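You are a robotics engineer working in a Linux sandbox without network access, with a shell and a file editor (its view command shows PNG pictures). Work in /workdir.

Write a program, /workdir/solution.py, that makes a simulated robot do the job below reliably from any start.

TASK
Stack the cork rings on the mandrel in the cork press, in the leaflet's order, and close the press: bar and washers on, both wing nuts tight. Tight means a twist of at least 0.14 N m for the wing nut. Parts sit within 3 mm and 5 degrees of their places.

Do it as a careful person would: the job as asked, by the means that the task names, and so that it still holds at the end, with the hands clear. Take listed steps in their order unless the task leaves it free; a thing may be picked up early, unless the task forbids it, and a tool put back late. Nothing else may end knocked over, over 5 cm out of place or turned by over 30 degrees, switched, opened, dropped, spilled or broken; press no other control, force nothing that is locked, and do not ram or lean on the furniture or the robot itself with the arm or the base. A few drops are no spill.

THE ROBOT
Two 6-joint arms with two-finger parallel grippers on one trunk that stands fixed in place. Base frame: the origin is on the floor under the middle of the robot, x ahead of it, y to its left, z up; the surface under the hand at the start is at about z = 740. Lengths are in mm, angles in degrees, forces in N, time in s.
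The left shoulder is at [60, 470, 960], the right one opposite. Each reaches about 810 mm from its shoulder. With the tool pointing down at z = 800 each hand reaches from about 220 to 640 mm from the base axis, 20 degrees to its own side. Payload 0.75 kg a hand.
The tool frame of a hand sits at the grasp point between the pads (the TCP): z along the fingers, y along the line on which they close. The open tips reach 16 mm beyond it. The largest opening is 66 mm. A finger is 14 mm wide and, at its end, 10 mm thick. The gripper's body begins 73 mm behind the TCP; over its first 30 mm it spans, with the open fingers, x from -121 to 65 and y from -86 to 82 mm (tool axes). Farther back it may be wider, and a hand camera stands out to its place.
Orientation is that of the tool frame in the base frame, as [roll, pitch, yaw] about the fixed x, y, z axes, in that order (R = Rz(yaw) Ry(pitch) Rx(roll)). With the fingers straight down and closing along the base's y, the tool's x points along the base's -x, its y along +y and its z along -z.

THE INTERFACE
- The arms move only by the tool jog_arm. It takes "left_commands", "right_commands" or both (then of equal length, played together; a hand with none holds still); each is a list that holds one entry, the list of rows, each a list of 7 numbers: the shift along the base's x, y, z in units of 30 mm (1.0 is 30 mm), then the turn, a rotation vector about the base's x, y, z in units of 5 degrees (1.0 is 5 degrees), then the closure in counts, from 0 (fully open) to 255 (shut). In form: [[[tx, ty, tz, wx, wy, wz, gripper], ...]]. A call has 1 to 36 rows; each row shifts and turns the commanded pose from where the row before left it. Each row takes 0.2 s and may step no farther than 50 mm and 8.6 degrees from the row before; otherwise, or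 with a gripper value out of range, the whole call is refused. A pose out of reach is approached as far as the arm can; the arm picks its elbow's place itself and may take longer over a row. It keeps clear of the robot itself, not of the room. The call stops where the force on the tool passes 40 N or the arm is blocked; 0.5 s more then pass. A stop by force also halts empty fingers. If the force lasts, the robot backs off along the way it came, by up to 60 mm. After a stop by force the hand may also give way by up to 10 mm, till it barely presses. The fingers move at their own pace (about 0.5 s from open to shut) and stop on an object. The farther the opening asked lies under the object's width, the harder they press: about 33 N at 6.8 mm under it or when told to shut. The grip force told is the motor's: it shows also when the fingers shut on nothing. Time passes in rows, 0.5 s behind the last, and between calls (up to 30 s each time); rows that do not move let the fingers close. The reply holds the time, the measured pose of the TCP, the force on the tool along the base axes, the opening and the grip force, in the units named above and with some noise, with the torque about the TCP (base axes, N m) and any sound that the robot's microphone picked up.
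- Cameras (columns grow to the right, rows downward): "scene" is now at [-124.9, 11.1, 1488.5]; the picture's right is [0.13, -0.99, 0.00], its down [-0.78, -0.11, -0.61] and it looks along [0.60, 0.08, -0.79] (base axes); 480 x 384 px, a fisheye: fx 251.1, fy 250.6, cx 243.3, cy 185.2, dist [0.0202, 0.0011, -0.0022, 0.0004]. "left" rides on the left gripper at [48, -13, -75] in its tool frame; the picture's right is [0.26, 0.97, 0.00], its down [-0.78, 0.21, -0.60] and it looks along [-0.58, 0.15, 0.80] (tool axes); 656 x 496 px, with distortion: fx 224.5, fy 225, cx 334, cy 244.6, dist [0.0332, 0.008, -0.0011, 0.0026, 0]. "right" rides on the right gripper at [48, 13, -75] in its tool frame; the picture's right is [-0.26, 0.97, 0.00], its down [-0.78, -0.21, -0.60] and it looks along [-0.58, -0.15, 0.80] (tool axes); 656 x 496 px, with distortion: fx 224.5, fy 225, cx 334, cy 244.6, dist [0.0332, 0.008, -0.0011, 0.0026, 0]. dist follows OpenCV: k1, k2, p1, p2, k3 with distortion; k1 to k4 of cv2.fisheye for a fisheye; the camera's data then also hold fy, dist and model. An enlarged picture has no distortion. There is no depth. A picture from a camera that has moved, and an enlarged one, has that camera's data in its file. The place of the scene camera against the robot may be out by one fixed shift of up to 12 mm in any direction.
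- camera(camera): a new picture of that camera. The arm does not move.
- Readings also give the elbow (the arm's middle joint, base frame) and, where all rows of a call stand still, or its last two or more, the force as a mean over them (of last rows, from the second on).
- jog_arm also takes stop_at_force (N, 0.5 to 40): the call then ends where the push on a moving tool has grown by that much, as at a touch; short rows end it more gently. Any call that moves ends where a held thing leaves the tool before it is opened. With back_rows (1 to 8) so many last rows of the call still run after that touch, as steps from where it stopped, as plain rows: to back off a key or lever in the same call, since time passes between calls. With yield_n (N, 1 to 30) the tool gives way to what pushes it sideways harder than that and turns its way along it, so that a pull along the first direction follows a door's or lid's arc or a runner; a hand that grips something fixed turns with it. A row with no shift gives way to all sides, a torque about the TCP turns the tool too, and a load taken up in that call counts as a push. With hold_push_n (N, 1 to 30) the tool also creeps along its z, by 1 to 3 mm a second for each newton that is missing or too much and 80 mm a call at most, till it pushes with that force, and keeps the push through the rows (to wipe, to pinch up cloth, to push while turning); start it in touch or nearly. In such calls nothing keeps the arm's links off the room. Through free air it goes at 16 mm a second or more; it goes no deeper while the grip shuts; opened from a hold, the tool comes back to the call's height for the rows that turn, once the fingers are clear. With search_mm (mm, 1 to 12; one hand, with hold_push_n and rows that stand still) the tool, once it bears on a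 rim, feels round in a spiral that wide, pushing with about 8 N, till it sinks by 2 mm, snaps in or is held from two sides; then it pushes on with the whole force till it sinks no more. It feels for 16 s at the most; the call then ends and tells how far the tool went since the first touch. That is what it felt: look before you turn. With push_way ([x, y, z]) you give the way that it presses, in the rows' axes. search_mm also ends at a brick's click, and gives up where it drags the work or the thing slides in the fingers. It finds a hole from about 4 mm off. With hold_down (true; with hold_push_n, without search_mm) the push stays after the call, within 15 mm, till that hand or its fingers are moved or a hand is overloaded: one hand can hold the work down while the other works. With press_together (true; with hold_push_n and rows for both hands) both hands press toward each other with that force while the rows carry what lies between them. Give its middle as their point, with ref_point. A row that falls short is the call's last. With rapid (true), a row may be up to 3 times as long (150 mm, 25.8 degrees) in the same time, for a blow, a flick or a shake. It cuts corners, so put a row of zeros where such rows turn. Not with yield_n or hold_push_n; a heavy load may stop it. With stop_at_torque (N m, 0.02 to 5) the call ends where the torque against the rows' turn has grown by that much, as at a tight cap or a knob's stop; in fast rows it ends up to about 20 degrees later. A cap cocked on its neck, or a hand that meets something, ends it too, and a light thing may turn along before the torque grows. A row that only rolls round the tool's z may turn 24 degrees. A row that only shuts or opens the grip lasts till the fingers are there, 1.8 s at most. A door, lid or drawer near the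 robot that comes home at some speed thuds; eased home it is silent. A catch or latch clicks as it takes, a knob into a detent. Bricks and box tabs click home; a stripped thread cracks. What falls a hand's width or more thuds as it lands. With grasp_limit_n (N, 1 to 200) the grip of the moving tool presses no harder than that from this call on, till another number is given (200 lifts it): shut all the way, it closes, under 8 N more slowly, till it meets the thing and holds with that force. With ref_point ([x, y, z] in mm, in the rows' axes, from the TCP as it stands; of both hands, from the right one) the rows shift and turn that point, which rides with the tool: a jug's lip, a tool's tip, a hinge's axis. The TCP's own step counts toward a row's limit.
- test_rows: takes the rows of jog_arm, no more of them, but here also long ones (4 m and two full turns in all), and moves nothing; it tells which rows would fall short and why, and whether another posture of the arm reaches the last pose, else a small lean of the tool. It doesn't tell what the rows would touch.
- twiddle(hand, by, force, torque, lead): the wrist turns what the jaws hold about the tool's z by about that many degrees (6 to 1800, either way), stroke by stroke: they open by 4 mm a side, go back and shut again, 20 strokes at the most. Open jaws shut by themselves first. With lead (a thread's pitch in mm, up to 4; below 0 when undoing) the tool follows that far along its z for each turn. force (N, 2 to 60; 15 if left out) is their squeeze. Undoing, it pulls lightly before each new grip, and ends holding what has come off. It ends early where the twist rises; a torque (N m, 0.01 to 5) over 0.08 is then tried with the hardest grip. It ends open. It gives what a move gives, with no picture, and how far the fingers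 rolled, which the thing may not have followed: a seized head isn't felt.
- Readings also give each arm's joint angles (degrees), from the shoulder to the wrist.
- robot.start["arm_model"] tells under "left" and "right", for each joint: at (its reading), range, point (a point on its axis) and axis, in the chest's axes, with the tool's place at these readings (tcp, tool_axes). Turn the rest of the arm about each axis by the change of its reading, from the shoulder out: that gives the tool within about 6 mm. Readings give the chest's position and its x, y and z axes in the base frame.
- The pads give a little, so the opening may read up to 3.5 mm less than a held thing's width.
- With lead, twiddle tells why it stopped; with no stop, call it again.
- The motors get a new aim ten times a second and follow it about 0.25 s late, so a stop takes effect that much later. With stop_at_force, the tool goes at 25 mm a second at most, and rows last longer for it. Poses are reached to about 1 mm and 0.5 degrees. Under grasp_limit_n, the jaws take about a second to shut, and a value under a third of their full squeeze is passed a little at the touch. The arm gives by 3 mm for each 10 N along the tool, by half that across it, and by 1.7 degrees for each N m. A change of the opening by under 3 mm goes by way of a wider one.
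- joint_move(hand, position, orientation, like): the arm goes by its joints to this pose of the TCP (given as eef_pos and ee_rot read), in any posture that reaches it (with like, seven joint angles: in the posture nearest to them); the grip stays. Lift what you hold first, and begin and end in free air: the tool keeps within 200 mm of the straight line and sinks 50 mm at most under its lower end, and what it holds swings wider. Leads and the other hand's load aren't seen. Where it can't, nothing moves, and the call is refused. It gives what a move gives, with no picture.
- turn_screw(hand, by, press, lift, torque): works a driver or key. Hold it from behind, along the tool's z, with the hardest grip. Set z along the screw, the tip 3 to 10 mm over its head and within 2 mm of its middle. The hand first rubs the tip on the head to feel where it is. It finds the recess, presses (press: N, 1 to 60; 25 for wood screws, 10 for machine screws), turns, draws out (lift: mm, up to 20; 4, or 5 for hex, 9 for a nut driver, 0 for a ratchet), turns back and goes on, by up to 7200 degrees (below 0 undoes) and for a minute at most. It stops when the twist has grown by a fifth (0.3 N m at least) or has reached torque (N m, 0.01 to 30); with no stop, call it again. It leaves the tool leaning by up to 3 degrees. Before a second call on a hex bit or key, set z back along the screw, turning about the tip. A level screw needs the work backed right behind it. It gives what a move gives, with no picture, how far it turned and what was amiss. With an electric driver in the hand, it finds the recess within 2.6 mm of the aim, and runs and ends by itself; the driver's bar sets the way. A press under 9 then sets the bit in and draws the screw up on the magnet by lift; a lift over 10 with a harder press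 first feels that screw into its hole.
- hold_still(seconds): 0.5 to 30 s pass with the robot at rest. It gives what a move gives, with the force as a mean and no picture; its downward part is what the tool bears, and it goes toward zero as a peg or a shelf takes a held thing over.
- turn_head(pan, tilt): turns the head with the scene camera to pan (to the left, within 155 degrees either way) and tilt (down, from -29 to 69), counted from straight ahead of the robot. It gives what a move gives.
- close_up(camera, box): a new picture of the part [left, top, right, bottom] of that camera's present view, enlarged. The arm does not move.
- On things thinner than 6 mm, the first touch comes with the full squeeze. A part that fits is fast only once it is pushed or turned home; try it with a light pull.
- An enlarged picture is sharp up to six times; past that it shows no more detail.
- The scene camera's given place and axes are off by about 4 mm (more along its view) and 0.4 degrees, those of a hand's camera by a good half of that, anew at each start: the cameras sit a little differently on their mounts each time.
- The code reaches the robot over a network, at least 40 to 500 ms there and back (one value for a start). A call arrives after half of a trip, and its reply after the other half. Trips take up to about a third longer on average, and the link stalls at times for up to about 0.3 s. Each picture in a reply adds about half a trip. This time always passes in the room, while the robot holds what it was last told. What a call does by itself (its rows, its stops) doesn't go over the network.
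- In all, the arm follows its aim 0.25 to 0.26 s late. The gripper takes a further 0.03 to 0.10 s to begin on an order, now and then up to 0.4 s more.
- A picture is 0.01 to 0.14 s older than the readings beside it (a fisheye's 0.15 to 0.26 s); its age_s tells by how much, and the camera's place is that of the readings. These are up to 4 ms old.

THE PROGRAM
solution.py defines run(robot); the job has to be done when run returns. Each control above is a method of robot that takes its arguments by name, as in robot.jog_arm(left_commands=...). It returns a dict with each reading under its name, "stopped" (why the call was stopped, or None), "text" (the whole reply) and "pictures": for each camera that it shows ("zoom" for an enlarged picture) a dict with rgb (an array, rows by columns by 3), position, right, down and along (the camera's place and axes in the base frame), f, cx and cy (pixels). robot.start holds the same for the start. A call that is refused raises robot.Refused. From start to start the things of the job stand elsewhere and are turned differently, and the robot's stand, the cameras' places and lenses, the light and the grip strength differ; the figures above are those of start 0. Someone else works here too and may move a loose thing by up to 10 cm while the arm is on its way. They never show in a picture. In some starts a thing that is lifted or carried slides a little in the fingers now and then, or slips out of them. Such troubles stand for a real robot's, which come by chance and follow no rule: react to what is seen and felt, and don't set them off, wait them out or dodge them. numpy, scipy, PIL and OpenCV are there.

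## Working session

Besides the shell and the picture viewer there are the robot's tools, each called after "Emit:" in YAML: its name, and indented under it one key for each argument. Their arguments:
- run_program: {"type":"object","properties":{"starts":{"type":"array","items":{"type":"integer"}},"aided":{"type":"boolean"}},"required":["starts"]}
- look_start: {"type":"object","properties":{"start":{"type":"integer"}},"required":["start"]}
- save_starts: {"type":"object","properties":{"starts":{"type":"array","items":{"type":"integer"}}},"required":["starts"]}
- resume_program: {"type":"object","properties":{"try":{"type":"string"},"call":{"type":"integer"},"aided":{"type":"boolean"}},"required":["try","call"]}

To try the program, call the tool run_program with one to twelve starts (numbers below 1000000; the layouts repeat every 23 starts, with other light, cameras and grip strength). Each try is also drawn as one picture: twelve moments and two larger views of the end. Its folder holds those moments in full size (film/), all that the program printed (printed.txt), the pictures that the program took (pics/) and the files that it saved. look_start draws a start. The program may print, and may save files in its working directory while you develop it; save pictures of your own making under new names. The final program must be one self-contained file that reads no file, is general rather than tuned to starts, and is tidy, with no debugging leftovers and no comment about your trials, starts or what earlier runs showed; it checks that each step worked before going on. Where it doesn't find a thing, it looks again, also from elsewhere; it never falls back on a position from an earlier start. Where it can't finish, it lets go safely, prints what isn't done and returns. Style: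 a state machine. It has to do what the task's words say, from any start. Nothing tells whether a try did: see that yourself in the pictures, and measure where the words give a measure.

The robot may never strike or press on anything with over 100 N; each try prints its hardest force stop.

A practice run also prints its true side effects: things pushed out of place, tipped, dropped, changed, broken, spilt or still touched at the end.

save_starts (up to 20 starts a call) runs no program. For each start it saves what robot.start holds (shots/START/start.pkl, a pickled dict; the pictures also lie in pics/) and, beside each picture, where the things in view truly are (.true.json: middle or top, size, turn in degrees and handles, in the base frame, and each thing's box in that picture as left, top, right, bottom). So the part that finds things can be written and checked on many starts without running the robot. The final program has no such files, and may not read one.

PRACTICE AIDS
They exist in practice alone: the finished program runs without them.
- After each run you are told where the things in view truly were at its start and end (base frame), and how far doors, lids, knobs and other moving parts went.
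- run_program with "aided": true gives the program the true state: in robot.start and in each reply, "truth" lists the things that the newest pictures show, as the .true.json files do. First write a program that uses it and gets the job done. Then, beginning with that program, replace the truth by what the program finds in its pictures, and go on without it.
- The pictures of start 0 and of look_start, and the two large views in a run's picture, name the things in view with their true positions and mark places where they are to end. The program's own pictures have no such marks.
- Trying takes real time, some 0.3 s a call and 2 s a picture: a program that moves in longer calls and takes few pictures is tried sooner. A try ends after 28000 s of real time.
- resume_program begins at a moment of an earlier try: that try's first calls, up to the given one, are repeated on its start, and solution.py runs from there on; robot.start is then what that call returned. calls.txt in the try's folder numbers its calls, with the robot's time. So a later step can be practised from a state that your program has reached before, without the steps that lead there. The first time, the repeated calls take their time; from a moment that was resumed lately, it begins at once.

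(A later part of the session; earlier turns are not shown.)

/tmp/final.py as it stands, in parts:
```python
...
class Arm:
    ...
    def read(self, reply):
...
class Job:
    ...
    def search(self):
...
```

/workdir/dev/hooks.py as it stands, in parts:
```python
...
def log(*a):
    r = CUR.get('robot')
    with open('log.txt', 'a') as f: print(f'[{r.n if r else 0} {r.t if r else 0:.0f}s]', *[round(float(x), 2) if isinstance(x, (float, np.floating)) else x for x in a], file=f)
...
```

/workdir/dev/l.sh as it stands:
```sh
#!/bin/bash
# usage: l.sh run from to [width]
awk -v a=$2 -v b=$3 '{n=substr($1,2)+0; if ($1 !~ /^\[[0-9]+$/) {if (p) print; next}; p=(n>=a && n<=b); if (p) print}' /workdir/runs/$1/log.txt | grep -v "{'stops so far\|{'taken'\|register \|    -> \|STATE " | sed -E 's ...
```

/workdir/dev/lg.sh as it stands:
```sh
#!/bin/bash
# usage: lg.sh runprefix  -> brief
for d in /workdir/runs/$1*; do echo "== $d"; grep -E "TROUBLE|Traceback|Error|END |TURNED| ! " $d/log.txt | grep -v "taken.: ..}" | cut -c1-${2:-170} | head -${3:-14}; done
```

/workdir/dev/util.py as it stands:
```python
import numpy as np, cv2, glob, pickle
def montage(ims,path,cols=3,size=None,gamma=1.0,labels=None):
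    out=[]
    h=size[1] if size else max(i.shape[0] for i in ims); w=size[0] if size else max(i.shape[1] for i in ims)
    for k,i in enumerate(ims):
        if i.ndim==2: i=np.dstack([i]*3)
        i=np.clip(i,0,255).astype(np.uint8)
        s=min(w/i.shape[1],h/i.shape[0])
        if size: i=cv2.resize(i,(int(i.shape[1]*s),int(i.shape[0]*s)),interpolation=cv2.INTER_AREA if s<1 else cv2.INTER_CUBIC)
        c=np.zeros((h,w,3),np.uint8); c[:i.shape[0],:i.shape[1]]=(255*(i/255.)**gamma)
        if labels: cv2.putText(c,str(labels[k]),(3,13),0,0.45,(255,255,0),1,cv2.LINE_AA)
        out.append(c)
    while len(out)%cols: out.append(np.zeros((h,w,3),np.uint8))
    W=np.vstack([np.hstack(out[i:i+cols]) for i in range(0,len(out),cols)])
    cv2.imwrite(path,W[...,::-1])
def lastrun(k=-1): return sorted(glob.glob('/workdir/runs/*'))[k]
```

```bash
cd /workdir; dev/lg.sh 040 170 30; dev/l.sh 040_start114 1040 1075 200
```

```text
== /workdir/runs/040_start109
[269 531s] TROUBLE the green isn't where it was seen
[948 1771s]    ! jog_arm {'stopped': 'stopped in row 3 (left hand): the held thing left the tool; the commanded pose is now the measured one', 'stopped in row 3 (left han
[1020 1872s]    ! jog_arm {'stopped': 'stopped in row 3 (left hand): the held thing left the tool; the commanded pose is now the measured one', 'stopped in row 3 (left ha
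[1030 1889s] END 18 True real 1713.86 cpu 215.42 mem 343616
== /workdir/runs/040_start112
[466 963s] TROUBLE the bar lies otherwise than it seemed
[496 1023s] TROUBLE the washer lies otherwise than it seemed
[890 1702s]    ! jog_arm {'stopped': 'stopped in row 3 (right hand): the held thing left the tool; the commanded pose is now the measured one', 'stopped in row 3 (right h
[924 1751s]    ! jog_arm {'stopped': 'stopped in row 3 (right hand): the held thing left the tool; the commanded pose is now the measured one', 'stopped in row 3 (right h
[951 1790s]    ! jog_arm {'stopped': 'stopped in row 3 (right hand): the held thing left the tool; the commanded pose is now the measured one', 'stopped in row 3 (right h
[961 1807s] END 18 True real 1771.24 cpu 208.85 mem 202392
== /workdir/runs/040_start113
[1059 2028s]    ! jog_arm {'stopped': 'stopped in row 3 (right hand): the held thing left the tool; the commanded pose is now the measured one', 'stopped in row 3 (right 
[1147 2139s]    ! jog_arm {'stopped': 'stopped in row 2 (right hand): the held thing left the tool; the commanded pose is now the measured one', 'stopped in row 2 (right 
[1166 2162s]    ! jog_arm {'stopped': 'stopped in row 3 (right hand): the held thing left the tool; the commanded pose is now the measured one', 'stopped in row 3 (right 
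[1175 2176s] END 18 True real 2177.18 cpu 465.72 mem 346088
== /workdir/runs/040_start114
[74 166s] TROUBLE the mandrel didn't go on
[183 361s] TROUBLE the red didn't go on
[260 494s] TROUBLE the plain didn't go on
[771 1419s] TROUBLE the fingers didn't get astride the nut
[1012 1783s]    ! jog_arm {'stopped': 'stopped in row 3 (right hand): the held thing left the tool; the commanded pose is now the measured one', 'stopped in row 3 (right 
[1060 1858s]    ! jog_arm {'stopped': 'stopped in row 6 (left hand): the force on the tool passed its limit at 40 N (the readings are from after the stop); the commanded 
[1061 1860s] TROUBLE the fingers didn't get astride the nut
[1066 1868s]    ! jog_arm {'stopped': 'stopped in row 7 (left hand): the force on the tool passed its limit at 40 N (the readings are from after the stop); the commanded 
[1066 1868s] TROUBLE the hand couldn't get there
[1142 1968s]    ! jog_arm {'stopped': 'stopped in row 3 (left hand): the held thing left the tool; the commanded pose is now the measured one', 'stopped in row 3 (left ha
[1161 2003s] TROUBLE the fingers didn't get astride the nut
[1181 2032s]    ! jog_arm {'stopped': 'stopped in row 3 (right hand): the arm was blocked (hand on something outside); the commanded pose is now the measured one', 'stopp
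[1193 2045s]    ! jog_arm {'stopped': 'stopped in row 2 (right hand): the held thing left the tool; the commanded pose is now the measured one', 'stopped in row 2 (right 
[1214 2074s]    ! jog_arm {'stopped': 'stopped in row 3 (right hand): the held thing left the tool; the commanded pose is now the measured one', 'stopped in row 3 (right 
[1225 2094s] END 18 True real 2627.07 cpu 218.76 mem 202088
== /workdir/runs/040_start119
[139 290s] TROUBLE the burl didn't go on
[150 305s] TROUBLE the burl didn't go on
[185 365s] TROUBLE the red wasn't gripped
[191 375s] TROUBLE the red isn't where it was seen
[226 475s] TROUBLE the red didn't go on
[360 709s] TROUBLE the plain didn't go on
[403 782s] TROUBLE the green didn't go on
[451 853s] TROUBLE the plain didn't go on
[616 1124s]    ! jog_arm {'stopped': 'stopped in row 8 (right hand): the held thing left the tool; the commanded pose is now the measured one', 'heard': 'thud', 'stopped 
[616 1124s] TROUBLE the hand couldn't get there
[646 1192s]    ! jog_arm {'stopped': 'stopped in row 13 (left hand): the held thing left the tool; the commanded pose is now the measured one', 'heard': 'thud', 'stopped 
[646 1192s] TROUBLE the hand couldn't get there
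[675 1259s]    ! jog_arm {'stopped': 'stopped in row 7 (right hand): the held thing left the tool; the commanded pose is now the measured one', 'stopped in row 7 (right h
[676 1262s] TROUBLE the washer wasn't gripped
[772 1418s] TROUBLE the nut isn't where it was seen
[805 1521s] TROUBLE the nut has turned in the fingers
[1159 2086s]    ! jog_arm {'stopped': 'stopped in row 2 (left hand): the held thing left the tool; the commanded pose is now the measured one', 'stopped in row 2 (left ha
[1224 2172s]    ! jog_arm {'stopped': 'stopped in row 3 (right hand): the held thing left the tool; the commanded pose is now the measured one', 'stopped in row 3 (right 
[1234 2192s] END 18 True real 2479.03 cpu 390.75 mem 344508
== /workdir/runs/040_start94
[217 389s] TROUBLE the plain didn't go on
[438 722s] TROUBLE there is no way to take the bar
[462 779s] TROUBLE there is no way to take the bar
[918 1502s]    ! jog_arm {'stopped': 'stopped in row 3 (right hand): the held thing left the tool; the commanded pose is now the measured one', 'stopped in row 3 (right h
[983 1592s]    ! jog_arm {'stopped': 'stopped in row 3 (right hand): the held thing left the tool; the commanded pose is now the measured one', 'stopped in row 3 (right h
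[993 1608s] END 18 True real 1643.79 cpu 207.7 mem 344916
1040 twist -8.2 0.08 0.17 20.3
1041 twist 3.8 0.06 0.17 20.3
1042 twist 15.8 0.08 0.17 19.8
1043 twist 27.7 0.09 0.27 20.5
1044 twist 39.9 0.07 0.07 20.5
1045 twist 51.9 0.03 0.07 19.5
1046 twist 63.5 0.13 0.47 20.3
1047 twist 75.1 0.28 0.87 20.9
1048 twist 78.8 0.31 1.17 21.3
1049 twist 82.9 0.35 1.07 21.7
1050 twist 86.2 0.47 1.77 22.2
1051 twist 89.6 0.2 0.37 21.2
1052 twist 93.6 0.15 0.37 21.1
1053 twist 97.9 0.08 0.07 21.5
1054 twist 110.1 0.04 -0.13 20.7
1055 twist 121.9 0.09 0.07 19.5
1055 STROKE 32.9 gap -0.21 turned 169.79 1954.67 twist 0.09
1058 fitted nut 0.74 [-0.29 -0.61 0.57] 924.2 1.19 -80.31
1060 ! jog_arm {'stopped': 'stopped in row 6 (left hand): FORCE
1061 fork 38.81 [-42.2 44.7 48.2 5. 63.3 40.9] [21.65 30.47 -6.89] 2.39
1061 TROUBLE the fingers didn't get astride the nut
1065 anchored True [0.01 -1.22 0.45 -0.08 -0.85 0.13]
1066 ! jog_arm {'stopped': 'stopped in row 7 (left hand): FORCE
1066 TROUBLE the hand couldn't get there
1070 anchored True [-0.09 -1.82 1.05 0.02 -1.15 -0.37]
1075 fitted nut 0.64 [0.13 0.98 -1.13] 923.08 1.42 -79.47
```

```bash
cd /workdir; dev/l.sh 040_start114 985 1040 200; echo ...; dev/l.sh 040_start114 1075 1230 200; sed -n '1,5p' runs/040_start114/printed.txt; ls runs/040_start114
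```

```text
993 fork -104.72 [39.8 41.2 51.5 -0.8 70.4 -99.6] [1.6 -0.01 0.66] -0.43
996 twist -68.8 0.02 -0.16 19.6
997 twist -64.7 -0.02 -0.26 19.6
998 twist -60.8 0.06 -0.16 19.8
999 twist -57.0 0.05 0.04 20.1
1000 twist -53.0 0.07 0.04 20.0
1001 twist -48.7 0.07 -0.26 20.0
1002 twist -44.9 0.06 -0.06 20.0
1003 twist -33.0 0.07 0.04 20.2
1004 twist -21.3 0.19 0.34 20.3
1005 twist -17.3 0.2 0.34 20.5
1006 twist -13.7 0.25 0.74 21.0
1007 twist -9.7 0.24 0.74 21.1
1008 twist -6.1 0.29 1.14 21.2
1009 twist -2.0 0.39 1.04 21.2
1010 twist -0.7 0.52 1.74 21.6
1011 twist 1.0 0.68 2.04 22.4
1011 STROKE -83.77 gap -0.78 turned 61.72 1898.88 twist 0.68
1012 ! jog_arm {'stopped': 'stopped in row 3 (right hand): the held thing left the tool; the commanded pose is now the measured one', 'stopped in row 3 (right hand)': 'the held thing left the tool; th
1016 anchored True [0.13 -1.31 -0.79 -0.3 -0.22 -0.39]
1023 fitted nut 0.63 [-0.26 -0.04 0.79] 923.64 0.71 47.4
1029 fork -91.89 [-44.8 44. 48.8 3. 61.6 -91.4] [0.34 0.78 0.05] 2.54
1032 twist -56.2 0.06 0.17 20.1
1033 twist -52.4 0.04 0.37 20.6
1034 twist -48.4 0.05 0.37 20.2
1035 twist -44.5 0.04 0.47 20.2
1036 twist -40.5 0.11 0.47 20.3
1037 twist -36.5 0.07 0.47 20.3
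1038 twist -32.3 0.06 0.27 20.2
1039 twist -20.4 0.13 0.37 20.4
1040 twist -8.2 0.08 0.17 20.3
...
1075 fitted nut 0.64 [0.13 0.98 -1.13] 923.08 1.42 -79.47
1084 fork 37.76 [-44.9 44.2 48.4 2.9 62.1 37.4] [-0.86 -0.52 0.2] 2.67
1087 twist 73.3 0.08 0.34 20.4
1088 twist 77.3 0.0 0.34 20.5
1089 twist 81.4 0.06 0.24 20.5
1090 twist 85.5 0.06 0.14 20.7
1091 twist 89.3 0.09 0.34 20.4
1092 twist 93.4 0.1 0.24 20.3
1093 twist 96.6 0.25 1.04 20.8
1094 twist 101.0 0.11 0.64 20.7
1095 twist 112.9 0.09 0.74 20.9
1096 twist 125.0 0.13 0.64 19.6
1096 STROKE 33.27 gap -0.77 turned 43.24 1997.91 twist 0.13
1099 fitted nut 0.77 [-0.36 -0.97 1.02] 924.1 1.25 -80.46
1105 fork 39.14 [-44.9 44.4 48.1 2.9 61.6 39.8] [1.42 -1.42 -0.22] -0.64
1108 twist 74.3 0.02 0.63 19.9
1109 twist 78.7 0.09 0.23 20.6
1110 twist 82.0 0.25 0.93 21.0
1111 twist 85.1 0.4 1.83 22.0
1112 twist 86.8 0.58 2.13 22.8
1113 twist 89.7 0.36 1.23 22.9
1114 twist 91.6 0.31 1.33 22.8
1115 twist 94.7 0.53 2.23 23.0
1116 twist 96.7 0.52 2.23 23.1
1117 twist 99.2 0.43 1.73 23.1
1118 twist 100.4 0.57 2.53 22.8
1119 twist 103.3 0.44 1.63 22.4
1120 twist 104.8 0.49 2.13 22.4
1121 twist 107.4 0.34 1.53 22.0
1122 twist 112.6 0.02 0.33 21.3
1123 twist 124.2 0.19 0.73 21.2
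1123 STROKE 32.29 gap 0.25 turned 41.06 2038.97 twist 0.19
1126 fitted nut 0.7 [0.15 0.13 0.14] 924.24 1.51 -80.41
1134 fork 38.83 [-44.9 44.2 48.3 2.9 61.9 39.3] [0.11 -0.4 0.04] -1.89
1137 twist 75.0 -0.02 0.09 20.2
1138 twist 78.5 0.07 0.59 20.4
1139 twist 81.7 0.32 1.39 21.0
1140 twist 84.8 0.55 2.29 22.8
1141 twist 86.0 0.77 3.09 23.1
1141 STROKE 32.42 gap 0.39 turned 3.17 2042.14 twist 0.77
1142 ! jog_arm {'stopped': 'stopped in row 3 (left hand): the held thing left the tool; the commanded pose is now the measured one', 'stopped in row 3 (left hand)': 'the held thing left the tool; the 
1146 anchored True [0.05 -2.15 0.12 -0.16 -0.59 -0.12]
1153 fitted nut 0.41 [0.29 0.34 -0.15] 922.92 0.61 5.11
1160 fork 37.15 [39.9 41.3 51.5 -0.8 70.4 36.2] [0.39 0.53 -0.44] 0.42
1161 TROUBLE the fingers didn't get astride the nut
1169 fitted nut 0.42 [0.13 0.39 -1.25] 921.67 0.7 46.35
1179 fork -5.79 [40. 41.8 51.1 -0.6 70.8 -6.1] [-0.93 1.36 -2.39] 0.58
1181 ! jog_arm {'stopped': 'stopped in row 3 (right hand): the arm was blocked (hand on something outside); the commanded pose is now the measured one', 'stopped in row 3 (right hand)': 'the arm was b
1182 twist 16.0 0.41 2.3 24.3
1183 twist 17.6 0.56 2.7 24.4
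1184 twist 19.4 0.57 2.9 24.4
1185 twist 21.5 0.56 2.8 24.7
1186 twist 23.5 0.54 2.8 24.7
1187 twist 25.6 0.55 2.7 24.8
1188 twist 27.2 0.58 3.1 24.9
1189 twist 29.6 0.55 2.7 24.9
1190 twist 31.7 0.47 2.6 24.8
1191 twist 34.5 0.37 1.8 24.8
1192 twist 36.5 0.34 1.8 24.3
1193 ! jog_arm {'stopped': 'stopped in row 2 (right hand): the held thing left the tool; the commanded pose is now the measured one', 'stopped in row 2 (right hand)': 'the held thing left the tool; th
1193 STROKE -83.04 gap -2.18 turned 3.09 1901.96 twist 0.34
1196 fitted nut 0.65 [0.06 -0.88 -0.09] 921.58 0.39 -89.96
1205 fork -51.14 [39.8 41.9 50.2 -0.6 72.2 -51.2] [-0.94 -0.56 1.02] -0.78
1208 twist -15.7 -0.01 1.41 20.4
1209 twist -11.4 -0.01 1.11 20.3
1210 twist -8.0 0.19 1.71 20.3
1211 twist -5.2 0.47 2.91 21.4
1212 twist -2.9 0.53 2.61 22.1
1213 twist -1.7 0.66 3.41 22.8
1213 STROKE -83.92 gap -2.27 turned 5.44 1907.4 twist 0.66
1214 ! jog_arm {'stopped': 'stopped in row 3 (right hand): the held thing left the tool; the commanded pose is now the measured one', 'stopped in row 3 (right hand)': 'the held thing left the tool; th
1217 anchored True [0.06 -1.74 0.43 0.01 -1.04 -0.37]
1222 fitted bar 0.75 [1.16 0.24 -1.26] 909.15 0.38 -0.88
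1222 VERIFY 0.75 [1.16 0.24 -1.26 -0.34 -0.26 -1.05] [np.float64(0.3902853128264496), np.float64(-2.274736498182392)]
1225 END 18 True real 2627.07 cpu 218.76 mem 202088
The press is stacked and closed.
calls.txt
ck
film
film.png
leads.txt
log.txt
ov
pics
printed.txt
solution.py
```

```bash
cd /workdir; cat > dev/n1.py <<'EOF'
import glob, re, sys
for d in sorted(glob.glob('/workdir/runs/0[34]*_start*')):
    try: L = open(d + '/log.txt').read().splitlines()
    except FileNotFoundError: continue
    if int(d.split('/')[-1][:3]) < 35: continue
    ser = []
    out = []
    for l in L:
        m = re.search(r'\]\s+twist\s+(\S+)\s+(\S+)\s+(\S+)\s+(\S+)', l)
        if m: ser.append(tuple(map(float, m.groups()))); continue
        m = re.search(r'STROKE (\S+) gap (\S+) turned (\S+) (\S+) twist (\S+)', l)
        if m:
            y, gap, t, tot, tw = map(float, m.groups())
            if ser and max(s[1] for s in ser) > 0.2:
                out.append(f"   y{y:5.0f} gap{gap:5.1f} tot{tot:5.0f} +{t:3.0f} " + ' '.join(f"{s[1]:.2f}"[1:] if s[1] >= 0 else '-' for s in ser[-12:]))
            ser = []
    if out: print(d.split('/')[-1]); print('\n'.join(out))
EOF
python3 dev/n1.py
```

```text
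035_start74
   y  -24 gap -1.3 tot 1884 + 77 .06 .04 .04 .13 .13 .18 .21 .25 .29 .34 .32 .71
   y -139 gap -0.9 tot 1925 + 67 .01 .01 - .04 .05 .10 .20 .26 .28 .27 .53 .73
   y  -23 gap -1.1 tot 1893 +  9 .03 .02 .03 .16 .33 .68
035_start80
   y  164 gap -0.5 tot 1942 + 41 0.00 .03 .03 .02 .05 .12 .11 .28 .27 .28 .30 .68
   y  279 gap -0.3 tot 1930 + 51 .01 .07 .02 .08 .17 .21 .23 .23 .27 .24 .60 .82
   y  163 gap -2.1 tot 1950 +  9 .05 .08 .12 .12 .40 .53 .81
038_start100
   y   11 gap -0.6 tot 1940 + 93 .01 .10 .15 .20 .16 .21 .25 .27 .27 .50 .60 .69
   y  127 gap -0.8 tot 1936 + 57 .06 .03 .03 .03 .03 .08 .15 .24 .26 .27 .27 .67
   y   11 gap -1.5 tot 1947 +  7 .02 - .06 .16 .47 .65
038_start104
   y  -43 gap -0.9 tot 1898 + 47 .04 .08 .04 .08 .15 .13 .27 .31 .32 .25 .46 .61
   y   73 gap -0.5 tot 1916 + 69 .04 .02 .15 .17 .17 .19 .22 .29 .29 .41 .57 .76
   y  -43 gap -0.7 tot 1904 +  7 .01 .02 .11 .23 .56 .72
038_start93
   y  -36 gap -1.5 tot 1906 + 55 .05 .11 .01 .15 .14 .20 .27 .28 .30 .25 .55 .67
   y   81 gap -0.1 tot 1931 +135 .01 .06 .02 .02 .13 .18 .17 .24 .31 .29 .55 .72
   y  -34 gap -2.2 tot 1915 +  9 .02 .03 .07 .21 .48 .60 .79
038_start98
   y  -74 gap -0.8 tot 1935 + 69 .03 .01 .05 .02 .08 .22 .23 .24 .26 .37 .52 .77
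   y -189 gap -1.8 tot 1927 + 75 .05 .06 .03 .12 .16 .21 .21 .21 .34 .32 .55 .76
   y  -73 gap -2.0 tot 1945 +  9 .06 .05 .05 .09 .33 .74
038_start99
   y   23 gap -0.8 tot 1917 +148 .05 .07 .06 .05 .18 .22 .22 .28 .28 .35 .45 .60
   y  -92 gap -1.4 tot 1925 + 55 .05 .02 .05 .05 .03 .11 .24 .24 .26 .25 .50 .70
   y   24 gap -0.7 tot 1923 +  6 .00 .03 .08 .34 .62
039_start101
   y  -41 gap -1.2 tot 1857 + 47 .02 .08 .11 .11 .08 .20 .27 .26 .32 .30 .46 .66
   y   76 gap -0.3 tot 1893 +119 .05 .09 .06 .04 .07 .16 .18 .28 .28 .34 .48 .76
   y  -41 gap -1.1 tot 1863 +  6 .06 .04 .12 .28 .65
039_start102
   y  -88 gap -1.4 tot 1909 + 48 .02 .06 .06 .06 .07 .20 .23 .27 .28 .27 .51 .71
   y   28 gap -0.8 tot 1909 +137 .07 .10 .06 .06 - .06 .12 .20 .22 .26 .24 .69
   y  -88 gap -1.6 tot 1916 +  8 .02 - .11 .16 .42 .61
039_start105
   y -239 gap -0.4 tot 1930 + 57 .07 .07 .02 .08 .06 .20 .25 .24 .31 .39 .60 .87
   y -123 gap -0.0 tot 1927 + 35 .05 .11 .06 .11 .15 .23 .21 .26 .31 .26 .52 .68
   y -239 gap -1.3 tot 1937 +  7 0.00 .09 .04 .12 .37 .60
039_start106
   y   31 gap -1.2 tot 1904 +136 .03 .00 .02 .03 .07 .06 .12 .24 .26 .33 .52 .68
   y  -85 gap -0.4 tot 1911 + 49 .06 .04 .07 .07 .19 .17 .28 .26 .28 .40 .55 .83
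   y   31 gap -2.3 tot 1913 +  9 .03 0.00 - .18 .38 .58 .77
039_start107
   y  -90 gap  0.0 tot 1912 + 73 .03 .03 .02 .06 .04 .07 .03 .07 .24 .25 .31 .63
   y   25 gap -0.2 tot 1922 + 12 .02 .05 .08 .16 .28 .54 .69
   y  -90 gap -0.8 tot 1921 +  9 0.00 .02 .00 .17 .39 .53 .88
039_start110
   y   81 gap -1.1 tot 1900 + 47 .02 .06 .00 .05 .09 .23 .25 .24 .27 .30 .55 .78
   y  -35 gap -0.6 tot 1866 + 57 .01 .03 .02 .02 .12 .26 .25 .36 .33 .37 .35 .66
   y   82 gap -1.0 tot 1907 +  7 .01 .07 .09 .19 .48 .69
040_start109
   y   64 gap  0.0 tot 1955 +191 .22 .26 .24 .33 .15 .19 .18 .19 .21 .18 .23 .25
   y  180 gap -0.4 tot 1934 + 60 .05 .05 .05 .07 .01 .15 .20 .27 .28 .32 .43 .61
   y   64 gap -0.4 tot 1995 + 40 .03 .12 .25 .39 .12 .19 .18 .17 .21 .19 .17 .24
   y   63 gap -0.1 tot 2006 + 11 .00 .03 .02 .18 .37 .50 .51 .61
   y  180 gap -0.5 tot 1943 +  9 0.00 .01 .05 .05 .37 .52 .76
040_start112
   y  -16 gap -0.8 tot 1884 + 66 .06 .09 .15 .20 .22 .31 .36 .37 .37 .38 .46 .65
   y -131 gap -2.0 tot 1906 + 57 .05 .04 .08 .02 .08 .19 .24 .17 .28 .37 .56 .74
   y  -15 gap -1.4 tot 1892 +  9 .04 .07 .08 .15 .40 .56 .76
040_start113
   y -135 gap -0.8 tot 1929 + 68 .04 .06 .01 .05 .06 .10 .20 .29 .33 .30 .47 .66
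   y  -19 gap -0.8 tot 1851 + 57 .09 .08 .13 .17 .18 .23 .36 .26 .31 .32 .54 .77
   y -135 gap -0.2 tot 1939 +  7 .01 .03 .05 .31 .59 .90
040_start114
   y   33 gap -1.0 tot 1785 + 58 .30 .31 .34 .40 .44 .36 .47 .44 .45 .52 .56 .64
   y  -84 gap -0.8 tot 1899 + 62 .07 .07 .06 .07 .19 .20 .25 .24 .29 .39 .52 .68
   y   33 gap -0.2 tot 1955 +170 .07 .03 .13 .28 .31 .35 .47 .20 .15 .08 .04 .09
   y   33 gap -0.8 tot 1998 + 43 .08 .00 .06 .06 .09 .10 .25 .11 .09 .13
   y   32 gap  0.2 tot 2039 + 41 .58 .36 .31 .53 .52 .43 .57 .44 .49 .34 .02 .19
   y   32 gap  0.4 tot 2042 +  3 - .07 .32 .55 .77
   y  -83 gap -2.2 tot 1902 +  3 .41 .56 .57 .56 .54 .55 .58 .55 .47 .37 .34
   y  -84 gap -2.3 tot 1907 +  5 - - .19 .47 .53 .66
040_start119
   y  -95 gap -0.4 tot 1862 + 49 .02 .11 .06 .08 .06 .20 .24 .23 .25 .29 .29 .63
   y   20 gap -0.5 tot 1925 + 98 .37 .45 .24 .21 .18 .27 .26 .26 .25 .23 .22 .25
   y   20 gap  0.2 tot 1994 + 69 .41 .44 .46 .39 .36 .36 .23 - .12 .56 .59 .72
   y  -95 gap -0.8 tot 1869 +  7 - .08 .05 .24 .56 .76
040_start94
   y  -41 gap -1.3 tot 1894 + 53 .08 .09 .11 .20 .19 .20 .25 .30 .31 .43 .53 .63
   y   74 gap -0.9 tot 1911 + 60 .03 .06 .05 .05 .07 .21 .24 .24 .32 .29 .46 .61
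   y  -40 gap -2.3 tot 1903 +  9 .05 .04 .17 .43 .55 .37 .57 .70
```

```bash
cd /workdir; cat dev/q.sh; sed -n '1,3p' runs/040_start114/calls.txt | cut -c1-300; grep -E "^ *(105[3-9]|106[0-9])\b" runs/040_start114/calls.txt | cut -c1-260; dev/q.sh 040_start114 1055 1068; cat dev/hooks.py | head -120
```

```text
#!/bin/bash
awk -v a=$2 -v b=$3 '$1>=a && $1<=b {printf "%s %s %s | %s %s %s %s %s %s | want %.1f %.1f %.1f %.1f %.1f %.1f | got %.1f %.1f %.1f %.1f %.1f %.1f | lag %.1f %.1f %.1f %.1f %.1f %.1f| %s\n",$1,$2,$3,$4,$5,$6,$7,$8,$9,$10-$4,$11-$5,$12-$6,$13-$7,$14-$8,$15-$9,$16-$4,$17-$5,$18-$6,$19-$7,$20-$8,$21-$9,$28,$29,$30,$31,$32,$33,$NF}' /workdir/runs/$1/leads.txt
1 3.6 s jog_arm
2 7.0 s jog_arm
3 8.4 s turn_head
1053 1847.2 s jog_arm
1054 1849.2 s jog_arm
1055 1850.8 s jog_arm
1056 1852.1 s jog_arm
1057 1853.9 s jog_arm
1058 1854.0 s close_up
1059 1856.8 s jog_arm
1060 1858.5 s jog_arm
1061 1859.5 s jog_arm
1062 1861.0 s jog_arm
1063 1863.0 s jog_arm
1064 1864.5 s jog_arm
1065 1865.5 s joint_move
1066 1867.7 s jog_arm
1067 1869.2 s jog_arm
1068 1871.1 s jog_arm
1069 1872.7 s jog_arm
1063 1 0 | -42.2 44.7 48.2 5.0 63.3 40.8 | want -0.0 0.0 -4.8 -0.1 4.8 0.2 | got -0.1 -0.1 -3.7 -0.3 3.8 0.2 | lag -0.0 1.1 -1.6 0.1 1.2 0.3| -3.24
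1068 1 0 | -42.1 45.3 43.7 5.3 70.4 16.9 | want -0.0 0.7 -6.1 -0.1 5.4 0.3 | got -0.1 1.1 -6.8 -0.4 5.7 0.5 | lag -0.0 0.6 0.3 0.2 -0.1 -0.2| -4.39


# ===== dev hooks =====
import pickle, os, time, resource, glob, traceback
np.set_printoptions(precision=2, suppress=True, linewidth=220)
T0 = time.time()
class Tap:
    def __init__(self, robot, n=0): self._r, self.n, self.t, self.last = robot, n, 0, None
    def __getattr__(self, name):
        f = getattr(self._r, name)
        if name in ('start', 'Refused'): return f
        def call(**kw):
            if time.time() - T0 > CUR.get('limit', 2700): raise SystemError('time limit')
            self.n += 1; r = f(**kw); self.t = r.get('t', self.t); self.last = r
            extra = {k: v for k, v in r.items() if k not in ('t', 'text', 'pictures', 'truth') and not k.startswith(('left', 'right', 'chest', 'head')) and 'times;' not in k and k != 'taken' and 'so far' not in k and v is not None}
            extra.update({l: '' for l in r['text'].splitlines() if l.split(':')[0] not in r and not l.startswith(('picture', 'Picture'))} if not r.get('pictures') else {})
            if extra: log('   !', name, str(extra)[:300])
            if CUR.get('trace') and name == 'jog_arm':
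                s = CUR['trace']; rows = np.array(kw[s + '_commands'][0]) if s + '_commands' in kw else np.zeros((1, 7))
                log('      >', len(rows), rows.sum(0)[:6] * [30, 30, 30, 5, 5, 5], '->', np.array(r[s + '_eef_pos']), np.array(r[s + '_joint angles'])[[0, 1, 3, 4, 5, 6]])
            return r
        return call
CUR = {}
def log(*a):
    r = CUR.get('robot')
    with open('log.txt', 'a') as f: print(f'[{r.n if r else 0} {r.t if r else 0:.0f}s]', *[round(float(x), 2) if isinstance(x, (float, np.floating)) else x for x in a], file=f)
def save(job, tag):
    if not isinstance(tag, str):
        if tag.name not in ('CHOOSE', 'TIGHTEN', 'SWEEP', 'FINISH'): return
        tag = tag.name
    class P(pickle.Pickler):
        def persistent_id(self, o):
            if o is job.robot: return 'robot'
            if isinstance(o, Trouble): return 'None'
            if isinstance(o, type) and globals().get(o.__name__) is o: return o.__name__
            if isinstance(o, np.ndarray) and o.ndim == 3 and o.dtype == np.uint8: return 'img%d,%d' % o.shape[:2]
    os.makedirs('ck', exist_ok=True)
    with open(f'ck/{job.robot.n:04d}_{tag}.pkl', 'wb') as f: P(f).dump(job)
def load(robot, path):
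    path = sorted(glob.glob('/workdir/runs/' + path))[-1]
    c = CUR['robot'] = Tap(robot, int(os.path.basename(path)[:4]))
    class U(pickle.Unpickler):
        def persistent_load(self, k): return c if k == 'robot' else None if k == 'None' else np.zeros((*eval(k[3:]), 3), np.uint8) if k.startswith('img') else globals()[k]
    job = U(open(path, 'rb')).load()
    for a in job.arms:
        if f'{a.side}_opening' in robot.start: a.read(robot.start)
    return job
def shot(view, things, tag, gamma=0.8):
    im = (255 * (view.rgb / 255.) ** gamma).astype(np.uint8)
    for i, t in enumerate(things):
        if t is None: continue
        for u in view.outline(t.shape, t.pose, solids_of([x for x in things if x is not None], t))[1]: cv2.circle(im, tuple(np.round(u * 8).astype(int)), 6, ((0,255,255),(255,0,255),(0,255,0))[i % 3], -1, cv2.LINE_AA, 3)
    os.makedirs('ov', exist_ok=True); cv2.imwrite(f'ov/{CUR["robot"].n:04d}_{tag.replace(" ", "")}.jpg', im[..., ::-1])
def record(arm, start, postures, lead, touch):
    with open('leads.txt', 'a') as f: print(CUR['robot'].n, SIDES[arm.side], int(touch), *np.round(np.r_[start, postures[-1], arm.q, lead, wrap(solve(arm.side, arm.aim) - arm.q), arm.calibration.weight_torques(arm.q), arm.bearing], 2), file=f)
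```

```bash
cd /workdir; grep -n "STROKE\|fork " runs/040_start114/log.txt | grep -v STATE | sed -E 's/ +/ /g' | cut -c1-150 | tail -48; ls runs/040_start114/ov | tail -20
```

```text
637:[747 1376s] STROKE 32.06 gap 3.79 turned 176.72 1209.02 twist 0
640:[751 1383s] fork -95.61 [-44.9 44.6 47.1 2.9 63. -94.6] [ 0.43 -0.53 0.35] -2.62
641:[753 1387s] STROKE 32.55 gap 2.15 turned 170.81 1379.83 twist 0
644:[757 1394s] fork -97.07 [-44.8 44.6 47.1 2.8 62.8 -96.5] [ 1.36 -0.32 0.74] 2.35
645:[759 1399s] STROKE 32.42 gap 2.06 turned 171.87 1551.7 twist 0
648:[763 1405s] fork -99.67 [-44.9 44.5 47.5 3. 62.5 -99.4] [ 0.73 -0.34 -0.01] 0.78
649:[765 1410s] STROKE 32.35 gap 1.69 turned 175.07 1726.76 twist 0
652:[771 1419s] fork -99.6 [-44.6 44.2 49. 2.8 62.2 -99.2] [-0.5 4.46 -5.01] -4.03
660:[790 1449s] fork -99.62 [-44.9 44.6 47.9 2.6 62. -98.7] [-0.53 -2.09 -0.38] 4.35
683:[814 1476s] STROKE 32.93 gap -1.0 turned 58.12 1784.88 twist 0.64
690:[834 1511s] fork 32.81 [39.8 40.8 50.8 -0.5 71.1 31.9] [0.81 0.26 2.02] -1.81
691:[836 1515s] STROKE -83.02 gap 5.57 turned 42.89 42.89 twist 0
694:[843 1525s] fork -98.34 [ 39.8 41.9 49.3 -0.7 73.2 -98. ] [-0.76 -0.96 -1.91] -0.98
695:[845 1530s] STROKE -83.99 gap 5.38 turned 173.84 216.73 twist 0
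698:[849 1537s] fork -98.39 [ 39.9 41.8 49.6 -0.6 72.9 -98.5] [-1.25 -0.17 -1.86] 0.45
699:[851 1541s] STROKE -83.67 gap 4.81 turned 173.49 390.22 twist 0
702:[855 1548s] fork -104.95 [ 39.9 41.8 49.4 -0.6 72.8 -99.5] [-0.24 0.25 0.03] 1.91
703:[857 1553s] STROKE -83.39 gap 4.26 turned 180.25 570.47 twist 0
706:[861 1560s] fork -103.16 [ 39.9 41.7 49.5 -0.5 72.8 -99.8] [-0.99 0.53 1.01] -2.43
707:[863 1564s] STROKE -83.6 gap 3.71 turned 178.06 748.53 twist 0
710:[867 1571s] fork -103.11 [ 40. 41.7 49.6 -0.6 72.5 -99.4] [-0.49 1.6 2.04] 1.11
711:[869 1575s] STROKE -83.68 gap 2.35 turned 178.11 926.64 twist 0
714:[873 1583s] fork -104.28 [ 39.9 41.7 49.9 -0.5 72.4 -99.6] [-0.83 0.08 0.53] 1.68
715:[875 1587s] STROKE -83.16 gap 2.09 turned 179.18 1105.82 twist 0
718:[879 1594s] fork -104.43 [ 40. 41.7 50. -0.6 72.5 -99.7] [-1.59 0.77 1.27] -2.08
719:[881 1599s] STROKE -83.8 gap 0.64 turned 179.73 1285.55 twist 0
722:[894 1617s] fork -104.0 [ 39.8 41.9 50.1 -1. 71.8 -99.2] [ 2.1 -0.93 0.05] 1.51
744:[917 1649s] STROKE -83.51 gap -0.19 turned 183.8 1469.35 twist 0.05
747:[921 1656s] fork -104.47 [ 40. 41.8 50.3 -0.9 71.7 -99.3] [0.07 1.08 0.04] -0.7
769:[944 1688s] STROKE -83.83 gap -0.27 turned 183.87 1653.22 twist -0.0
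772:[957 1707s] fork -104.93 [ 40. 41.6 50.6 -0.9 71.9 -98.9] [-0.79 -0.35 0.84] 0.27
794:[980 1740s] STROKE -83.52 gap -1.02 turned 183.93 1837.15 twist 0.03
797:[993 1758s] fork -104.72 [ 39.8 41.2 51.5 -0.8 70.4 -99.6] [ 1.6 -0.01 0.66] -0.43
814:[1011 1781s] STROKE -83.77 gap -0.78 turned 61.72 1898.88 twist 0.68
822:[1029 1815s] fork -91.89 [-44.8 44. 48.8 3. 61.6 -91.4] [0.34 0.78 0.05] 2.54
847:[1055 1851s] STROKE 32.9 gap -0.21 turned 169.79 1954.67 twist 0.09
851:[1061 1860s] fork 38.81 [-42.2 44.7 48.2 5. 63.3 40.9] [21.65 30.47 -6.89] 2.39
865:[1084 1893s] fork 37.76 [-44.9 44.2 48.4 2.9 62.1 37.4] [-0.86 -0.52 0.2 ] 2.67
876:[1096 1908s] STROKE 33.27 gap -0.77 turned 43.24 1997.91 twist 0.13
879:[1105 1921s] fork 39.14 [-44.9 44.4 48.1 2.9 61.6 39.8] [ 1.42 -1.42 -0.22] -0.64
896:[1123 1941s] STROKE 32.29 gap 0.25 turned 41.06 2038.97 twist 0.19
899:[1134 1957s] fork 38.83 [-44.9 44.2 48.3 2.9 61.9 39.3] [ 0.11 -0.4 0.04] -1.89
905:[1141 1966s] STROKE 32.42 gap 0.39 turned 3.17 2042.14 twist 0.77
913:[1160 2001s] fork 37.15 [39.9 41.3 51.5 -0.8 70.4 36.2] [ 0.39 0.53 -0.44] 0.42
921:[1179 2029s] fork -5.79 [40. 41.8 51.1 -0.6 70.8 -6.1] [-0.93 1.36 -2.39] 0.58
935:[1193 2045s] STROKE -83.04 gap -2.18 turned 3.09 1901.96 twist 0.34
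938:[1205 2062s] fork -51.14 [ 39.8 41.9 50.2 -0.6 72.2 -51.2] [-0.94 -0.56 1.02] -0.78
945:[1213 2072s] STROKE -83.92 gap -2.27 turned 5.44 1907.4 twist 0.66
0839_fitted.jpg
0848_fitted.jpg
0854_fitted.jpg
0860_fitted.jpg
0866_fitted.jpg
0872_fitted.jpg
0878_fitted.jpg
0884_fitted.jpg
0920_fitted.jpg
0947_fitted.jpg
0983_fitted.jpg
1023_fitted.jpg
1058_fitted.jpg
1075_fitted.jpg
1099_fitted.jpg
1126_fitted.jpg
1153_fitted.jpg
1169_fitted.jpg
1196_fitted.jpg
1222_fitted.jpg
```

```bash
cd /workdir; dev/l.sh 040_start114 766 816 160; dev/q.sh 040_start114 766 792; cd dev; cat show.py; python3 show.py 040_start114 fitted 760 1200 5
```

```text
768 fitted nut 0.67 [-0. 0.04 -1.37] 924.17 0.66 55.26
771 fork -99.6 [-44.6 44.2 49. 2.8 62.2 -99.2] [-0.5 4.46 -5.01] -4.03
771 TROUBLE the fingers didn't get astride the nut
780 fitted nut 0.64 [0.46 0.54 -1.33] 922.85 0.23 55.65
790 fork -99.62 [-44.9 44.6 47.9 2.6 62. -98.7] [-0.53 -2.09 -0.38] 4.35
793 twist -64.4 0.17 1.14 20.4
794 twist -59.7 0.16 0.44 20.4
795 twist -56.0 0.16 0.74 20.4
796 twist -52.2 0.19 0.94 20.4
797 twist -48.0 0.12 0.74 20.3
798 twist -43.9 0.14 0.64 20.4
799 twist -40.0 0.2 0.74 19.9
800 twist -36.3 0.18 1.04 19.9
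801 twist -32.2 0.24 0.94 19.9
802 twist -28.6 0.33 1.34 20.2
803 twist -24.7 0.3 1.44 20.0
804 twist -20.4 0.31 1.14 20.2
805 twist -16.6 0.34 1.34 19.5
806 twist -12.6 0.4 1.34 19.5
807 twist -10.9 0.44 1.64 19.5
808 twist -8.9 0.36 1.64 19.5
809 twist -7.2 0.47 1.94 19.4
810 twist -4.9 0.44 1.64 19.4
811 twist -2.9 0.45 1.64 19.4
812 twist -1.4 0.52 2.14 19.3
813 twist 0.5 0.56 2.24 19.1
814 twist 2.5 0.64 2.24 18.5
814 STROKE 32.93 gap -1.0 turned 58.12 1784.88 twist 0.64
770 1 0 | -44.9 44.5 47.1 2.8 62.7 -98.9 | want 0.0 0.0 0.5 -0.0 -0.1 0.0 | got 0.1 -0.3 2.2 0.0 -1.2 -0.4 | lag 0.1 -0.7 -0.6 0.1 0.4 -0.2| 8.43
773 1 0 | -44.6 44.2 48.5 2.8 62.5 -99.2 | want -0.0 0.0 -4.8 -0.0 4.8 0.1 | got -0.1 0.0 -4.7 -0.1 4.1 0.0 | lag -0.2 -0.4 -0.8 0.2 0.3 -0.2| -3.57
775 1 0 | -44.7 44.2 43.7 2.7 66.6 -99.2 | want -0.1 0.6 -2.9 0.1 2.4 78.3 | got -0.3 1.0 -3.8 0.2 3.3 78.1 | lag -0.1 -0.8 0.3 0.2 -0.5 -0.0| -1.58
776 1 0 | -45.0 45.2 39.9 2.9 69.9 -21.1 | want 0.1 -0.3 0.2 -0.1 -0.3 19.8 | got 0.3 0.0 0.4 -0.2 -0.4 19.9 | lag -0.1 -3.0 0.9 0.2 -0.7 -0.1| -0.76
777 1 0 | -44.7 45.2 40.3 2.7 69.5 -1.2 | want -0.2 -0.3 -0.2 0.1 0.1 -0.1 | got -0.3 -0.1 -0.7 0.1 0.4 -0.3 | lag -0.2 -3.1 0.6 0.3 -0.7 -0.1| -4.54
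782 1 0 | -45.1 45.0 39.2 2.9 70.2 -99.0 | want 0.3 -0.5 8.7 -0.1 -7.9 0.2 | got 0.4 -0.4 9.8 -0.3 -8.4 -0.2 | lag 0.1 -1.2 0.7 0.2 -0.7 -0.1| 2.95
783 1 0 | -44.7 44.6 49.0 2.6 61.8 -99.2 | want -0.1 -0.1 -1.1 0.1 0.5 0.4 | got -0.2 0.0 -1.4 0.4 1.2 0.1 | lag -0.0 -3.2 0.2 0.1 -1.1 0.3| -5.53
784 1 0 | -44.9 44.6 47.6 3.0 63.0 -99.1 | want 0.1 0.0 0.0 -0.1 -0.4 0.2 | got 0.0 -0.1 -0.3 -0.4 -0.4 0.5 | lag 0.2 -3.1 0.5 0.2 -1.3 -0.1| -3.8
785 1 0 | -44.9 44.5 47.3 2.6 62.6 -98.6 | want 0.1 0.0 0.6 0.1 -0.3 -0.2 | got 0.1 0.0 0.1 0.4 -0.3 -0.2 | lag 0.2 -2.4 1.8 0.1 -1.3 -0.3| 2.88
786 1 0 | -44.8 44.5 47.4 3.0 62.3 -98.8 | want 0.0 0.0 0.5 -0.2 0.0 0.0 | got 0.1 0.0 0.3 -0.3 0.2 -0.1 | lag 0.1 -1.7 2.0 0.0 -1.2 0.1| 2.07
787 1 0 | -44.7 44.5 47.7 2.7 62.5 -98.9 | want -0.1 0.1 0.0 0.0 0.0 0.1 | got 0.0 0.0 0.8 0.1 -0.1 0.2 | lag -0.1 -1.1 1.2 0.1 -0.9 -0.0| 3.52
788 1 0 | -44.7 44.5 48.5 2.8 62.4 -98.7 | want -0.1 0.0 -0.6 -0.0 -0.1 -0.1 | got -0.2 0.0 -0.5 -0.3 -0.2 -0.1 | lag -0.0 -1.1 0.3 0.2 -1.0 -0.1| -2.75
789 1 0 | -44.9 44.5 48.0 2.5 62.2 -98.8 | want 0.1 0.0 0.0 0.2 0.0 0.1 | got 0.0 0.0 -0.3 0.1 0.3 0.1 | lag 0.2 -1.1 0.6 0.5 -1.2 0.1| -1.62
import sys,glob,cv2,os
from util import *
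# usage: show.py run_glob [pattern] [from] [to] [cols]
a=sys.argv[1:]; R=sorted(glob.glob('/workdir/runs/'+(a[0] if a else '*')))[-1]
F=[f for f in sorted(glob.glob(R+'/ov/*'+(a[1] if len(a)>1 else '')+'*')) if len(a)<3 or int(a[2])<=int(os.path.basename(f)[:4])<=int(a[3])]
cols=int(a[4]) if len(a)>4 else 3; w={2:656,3:560,4:440,5:360,6:300}[cols]
montage([cv2.imread(f)[...,::-1] for f in F],'/workdir/pics/a.jpg',cols,(w,int(w*.765)),labels=[os.path.basename(f)[:-4] for f in F]); print(R,len(F))
/workdir/runs/040_start114 23
```

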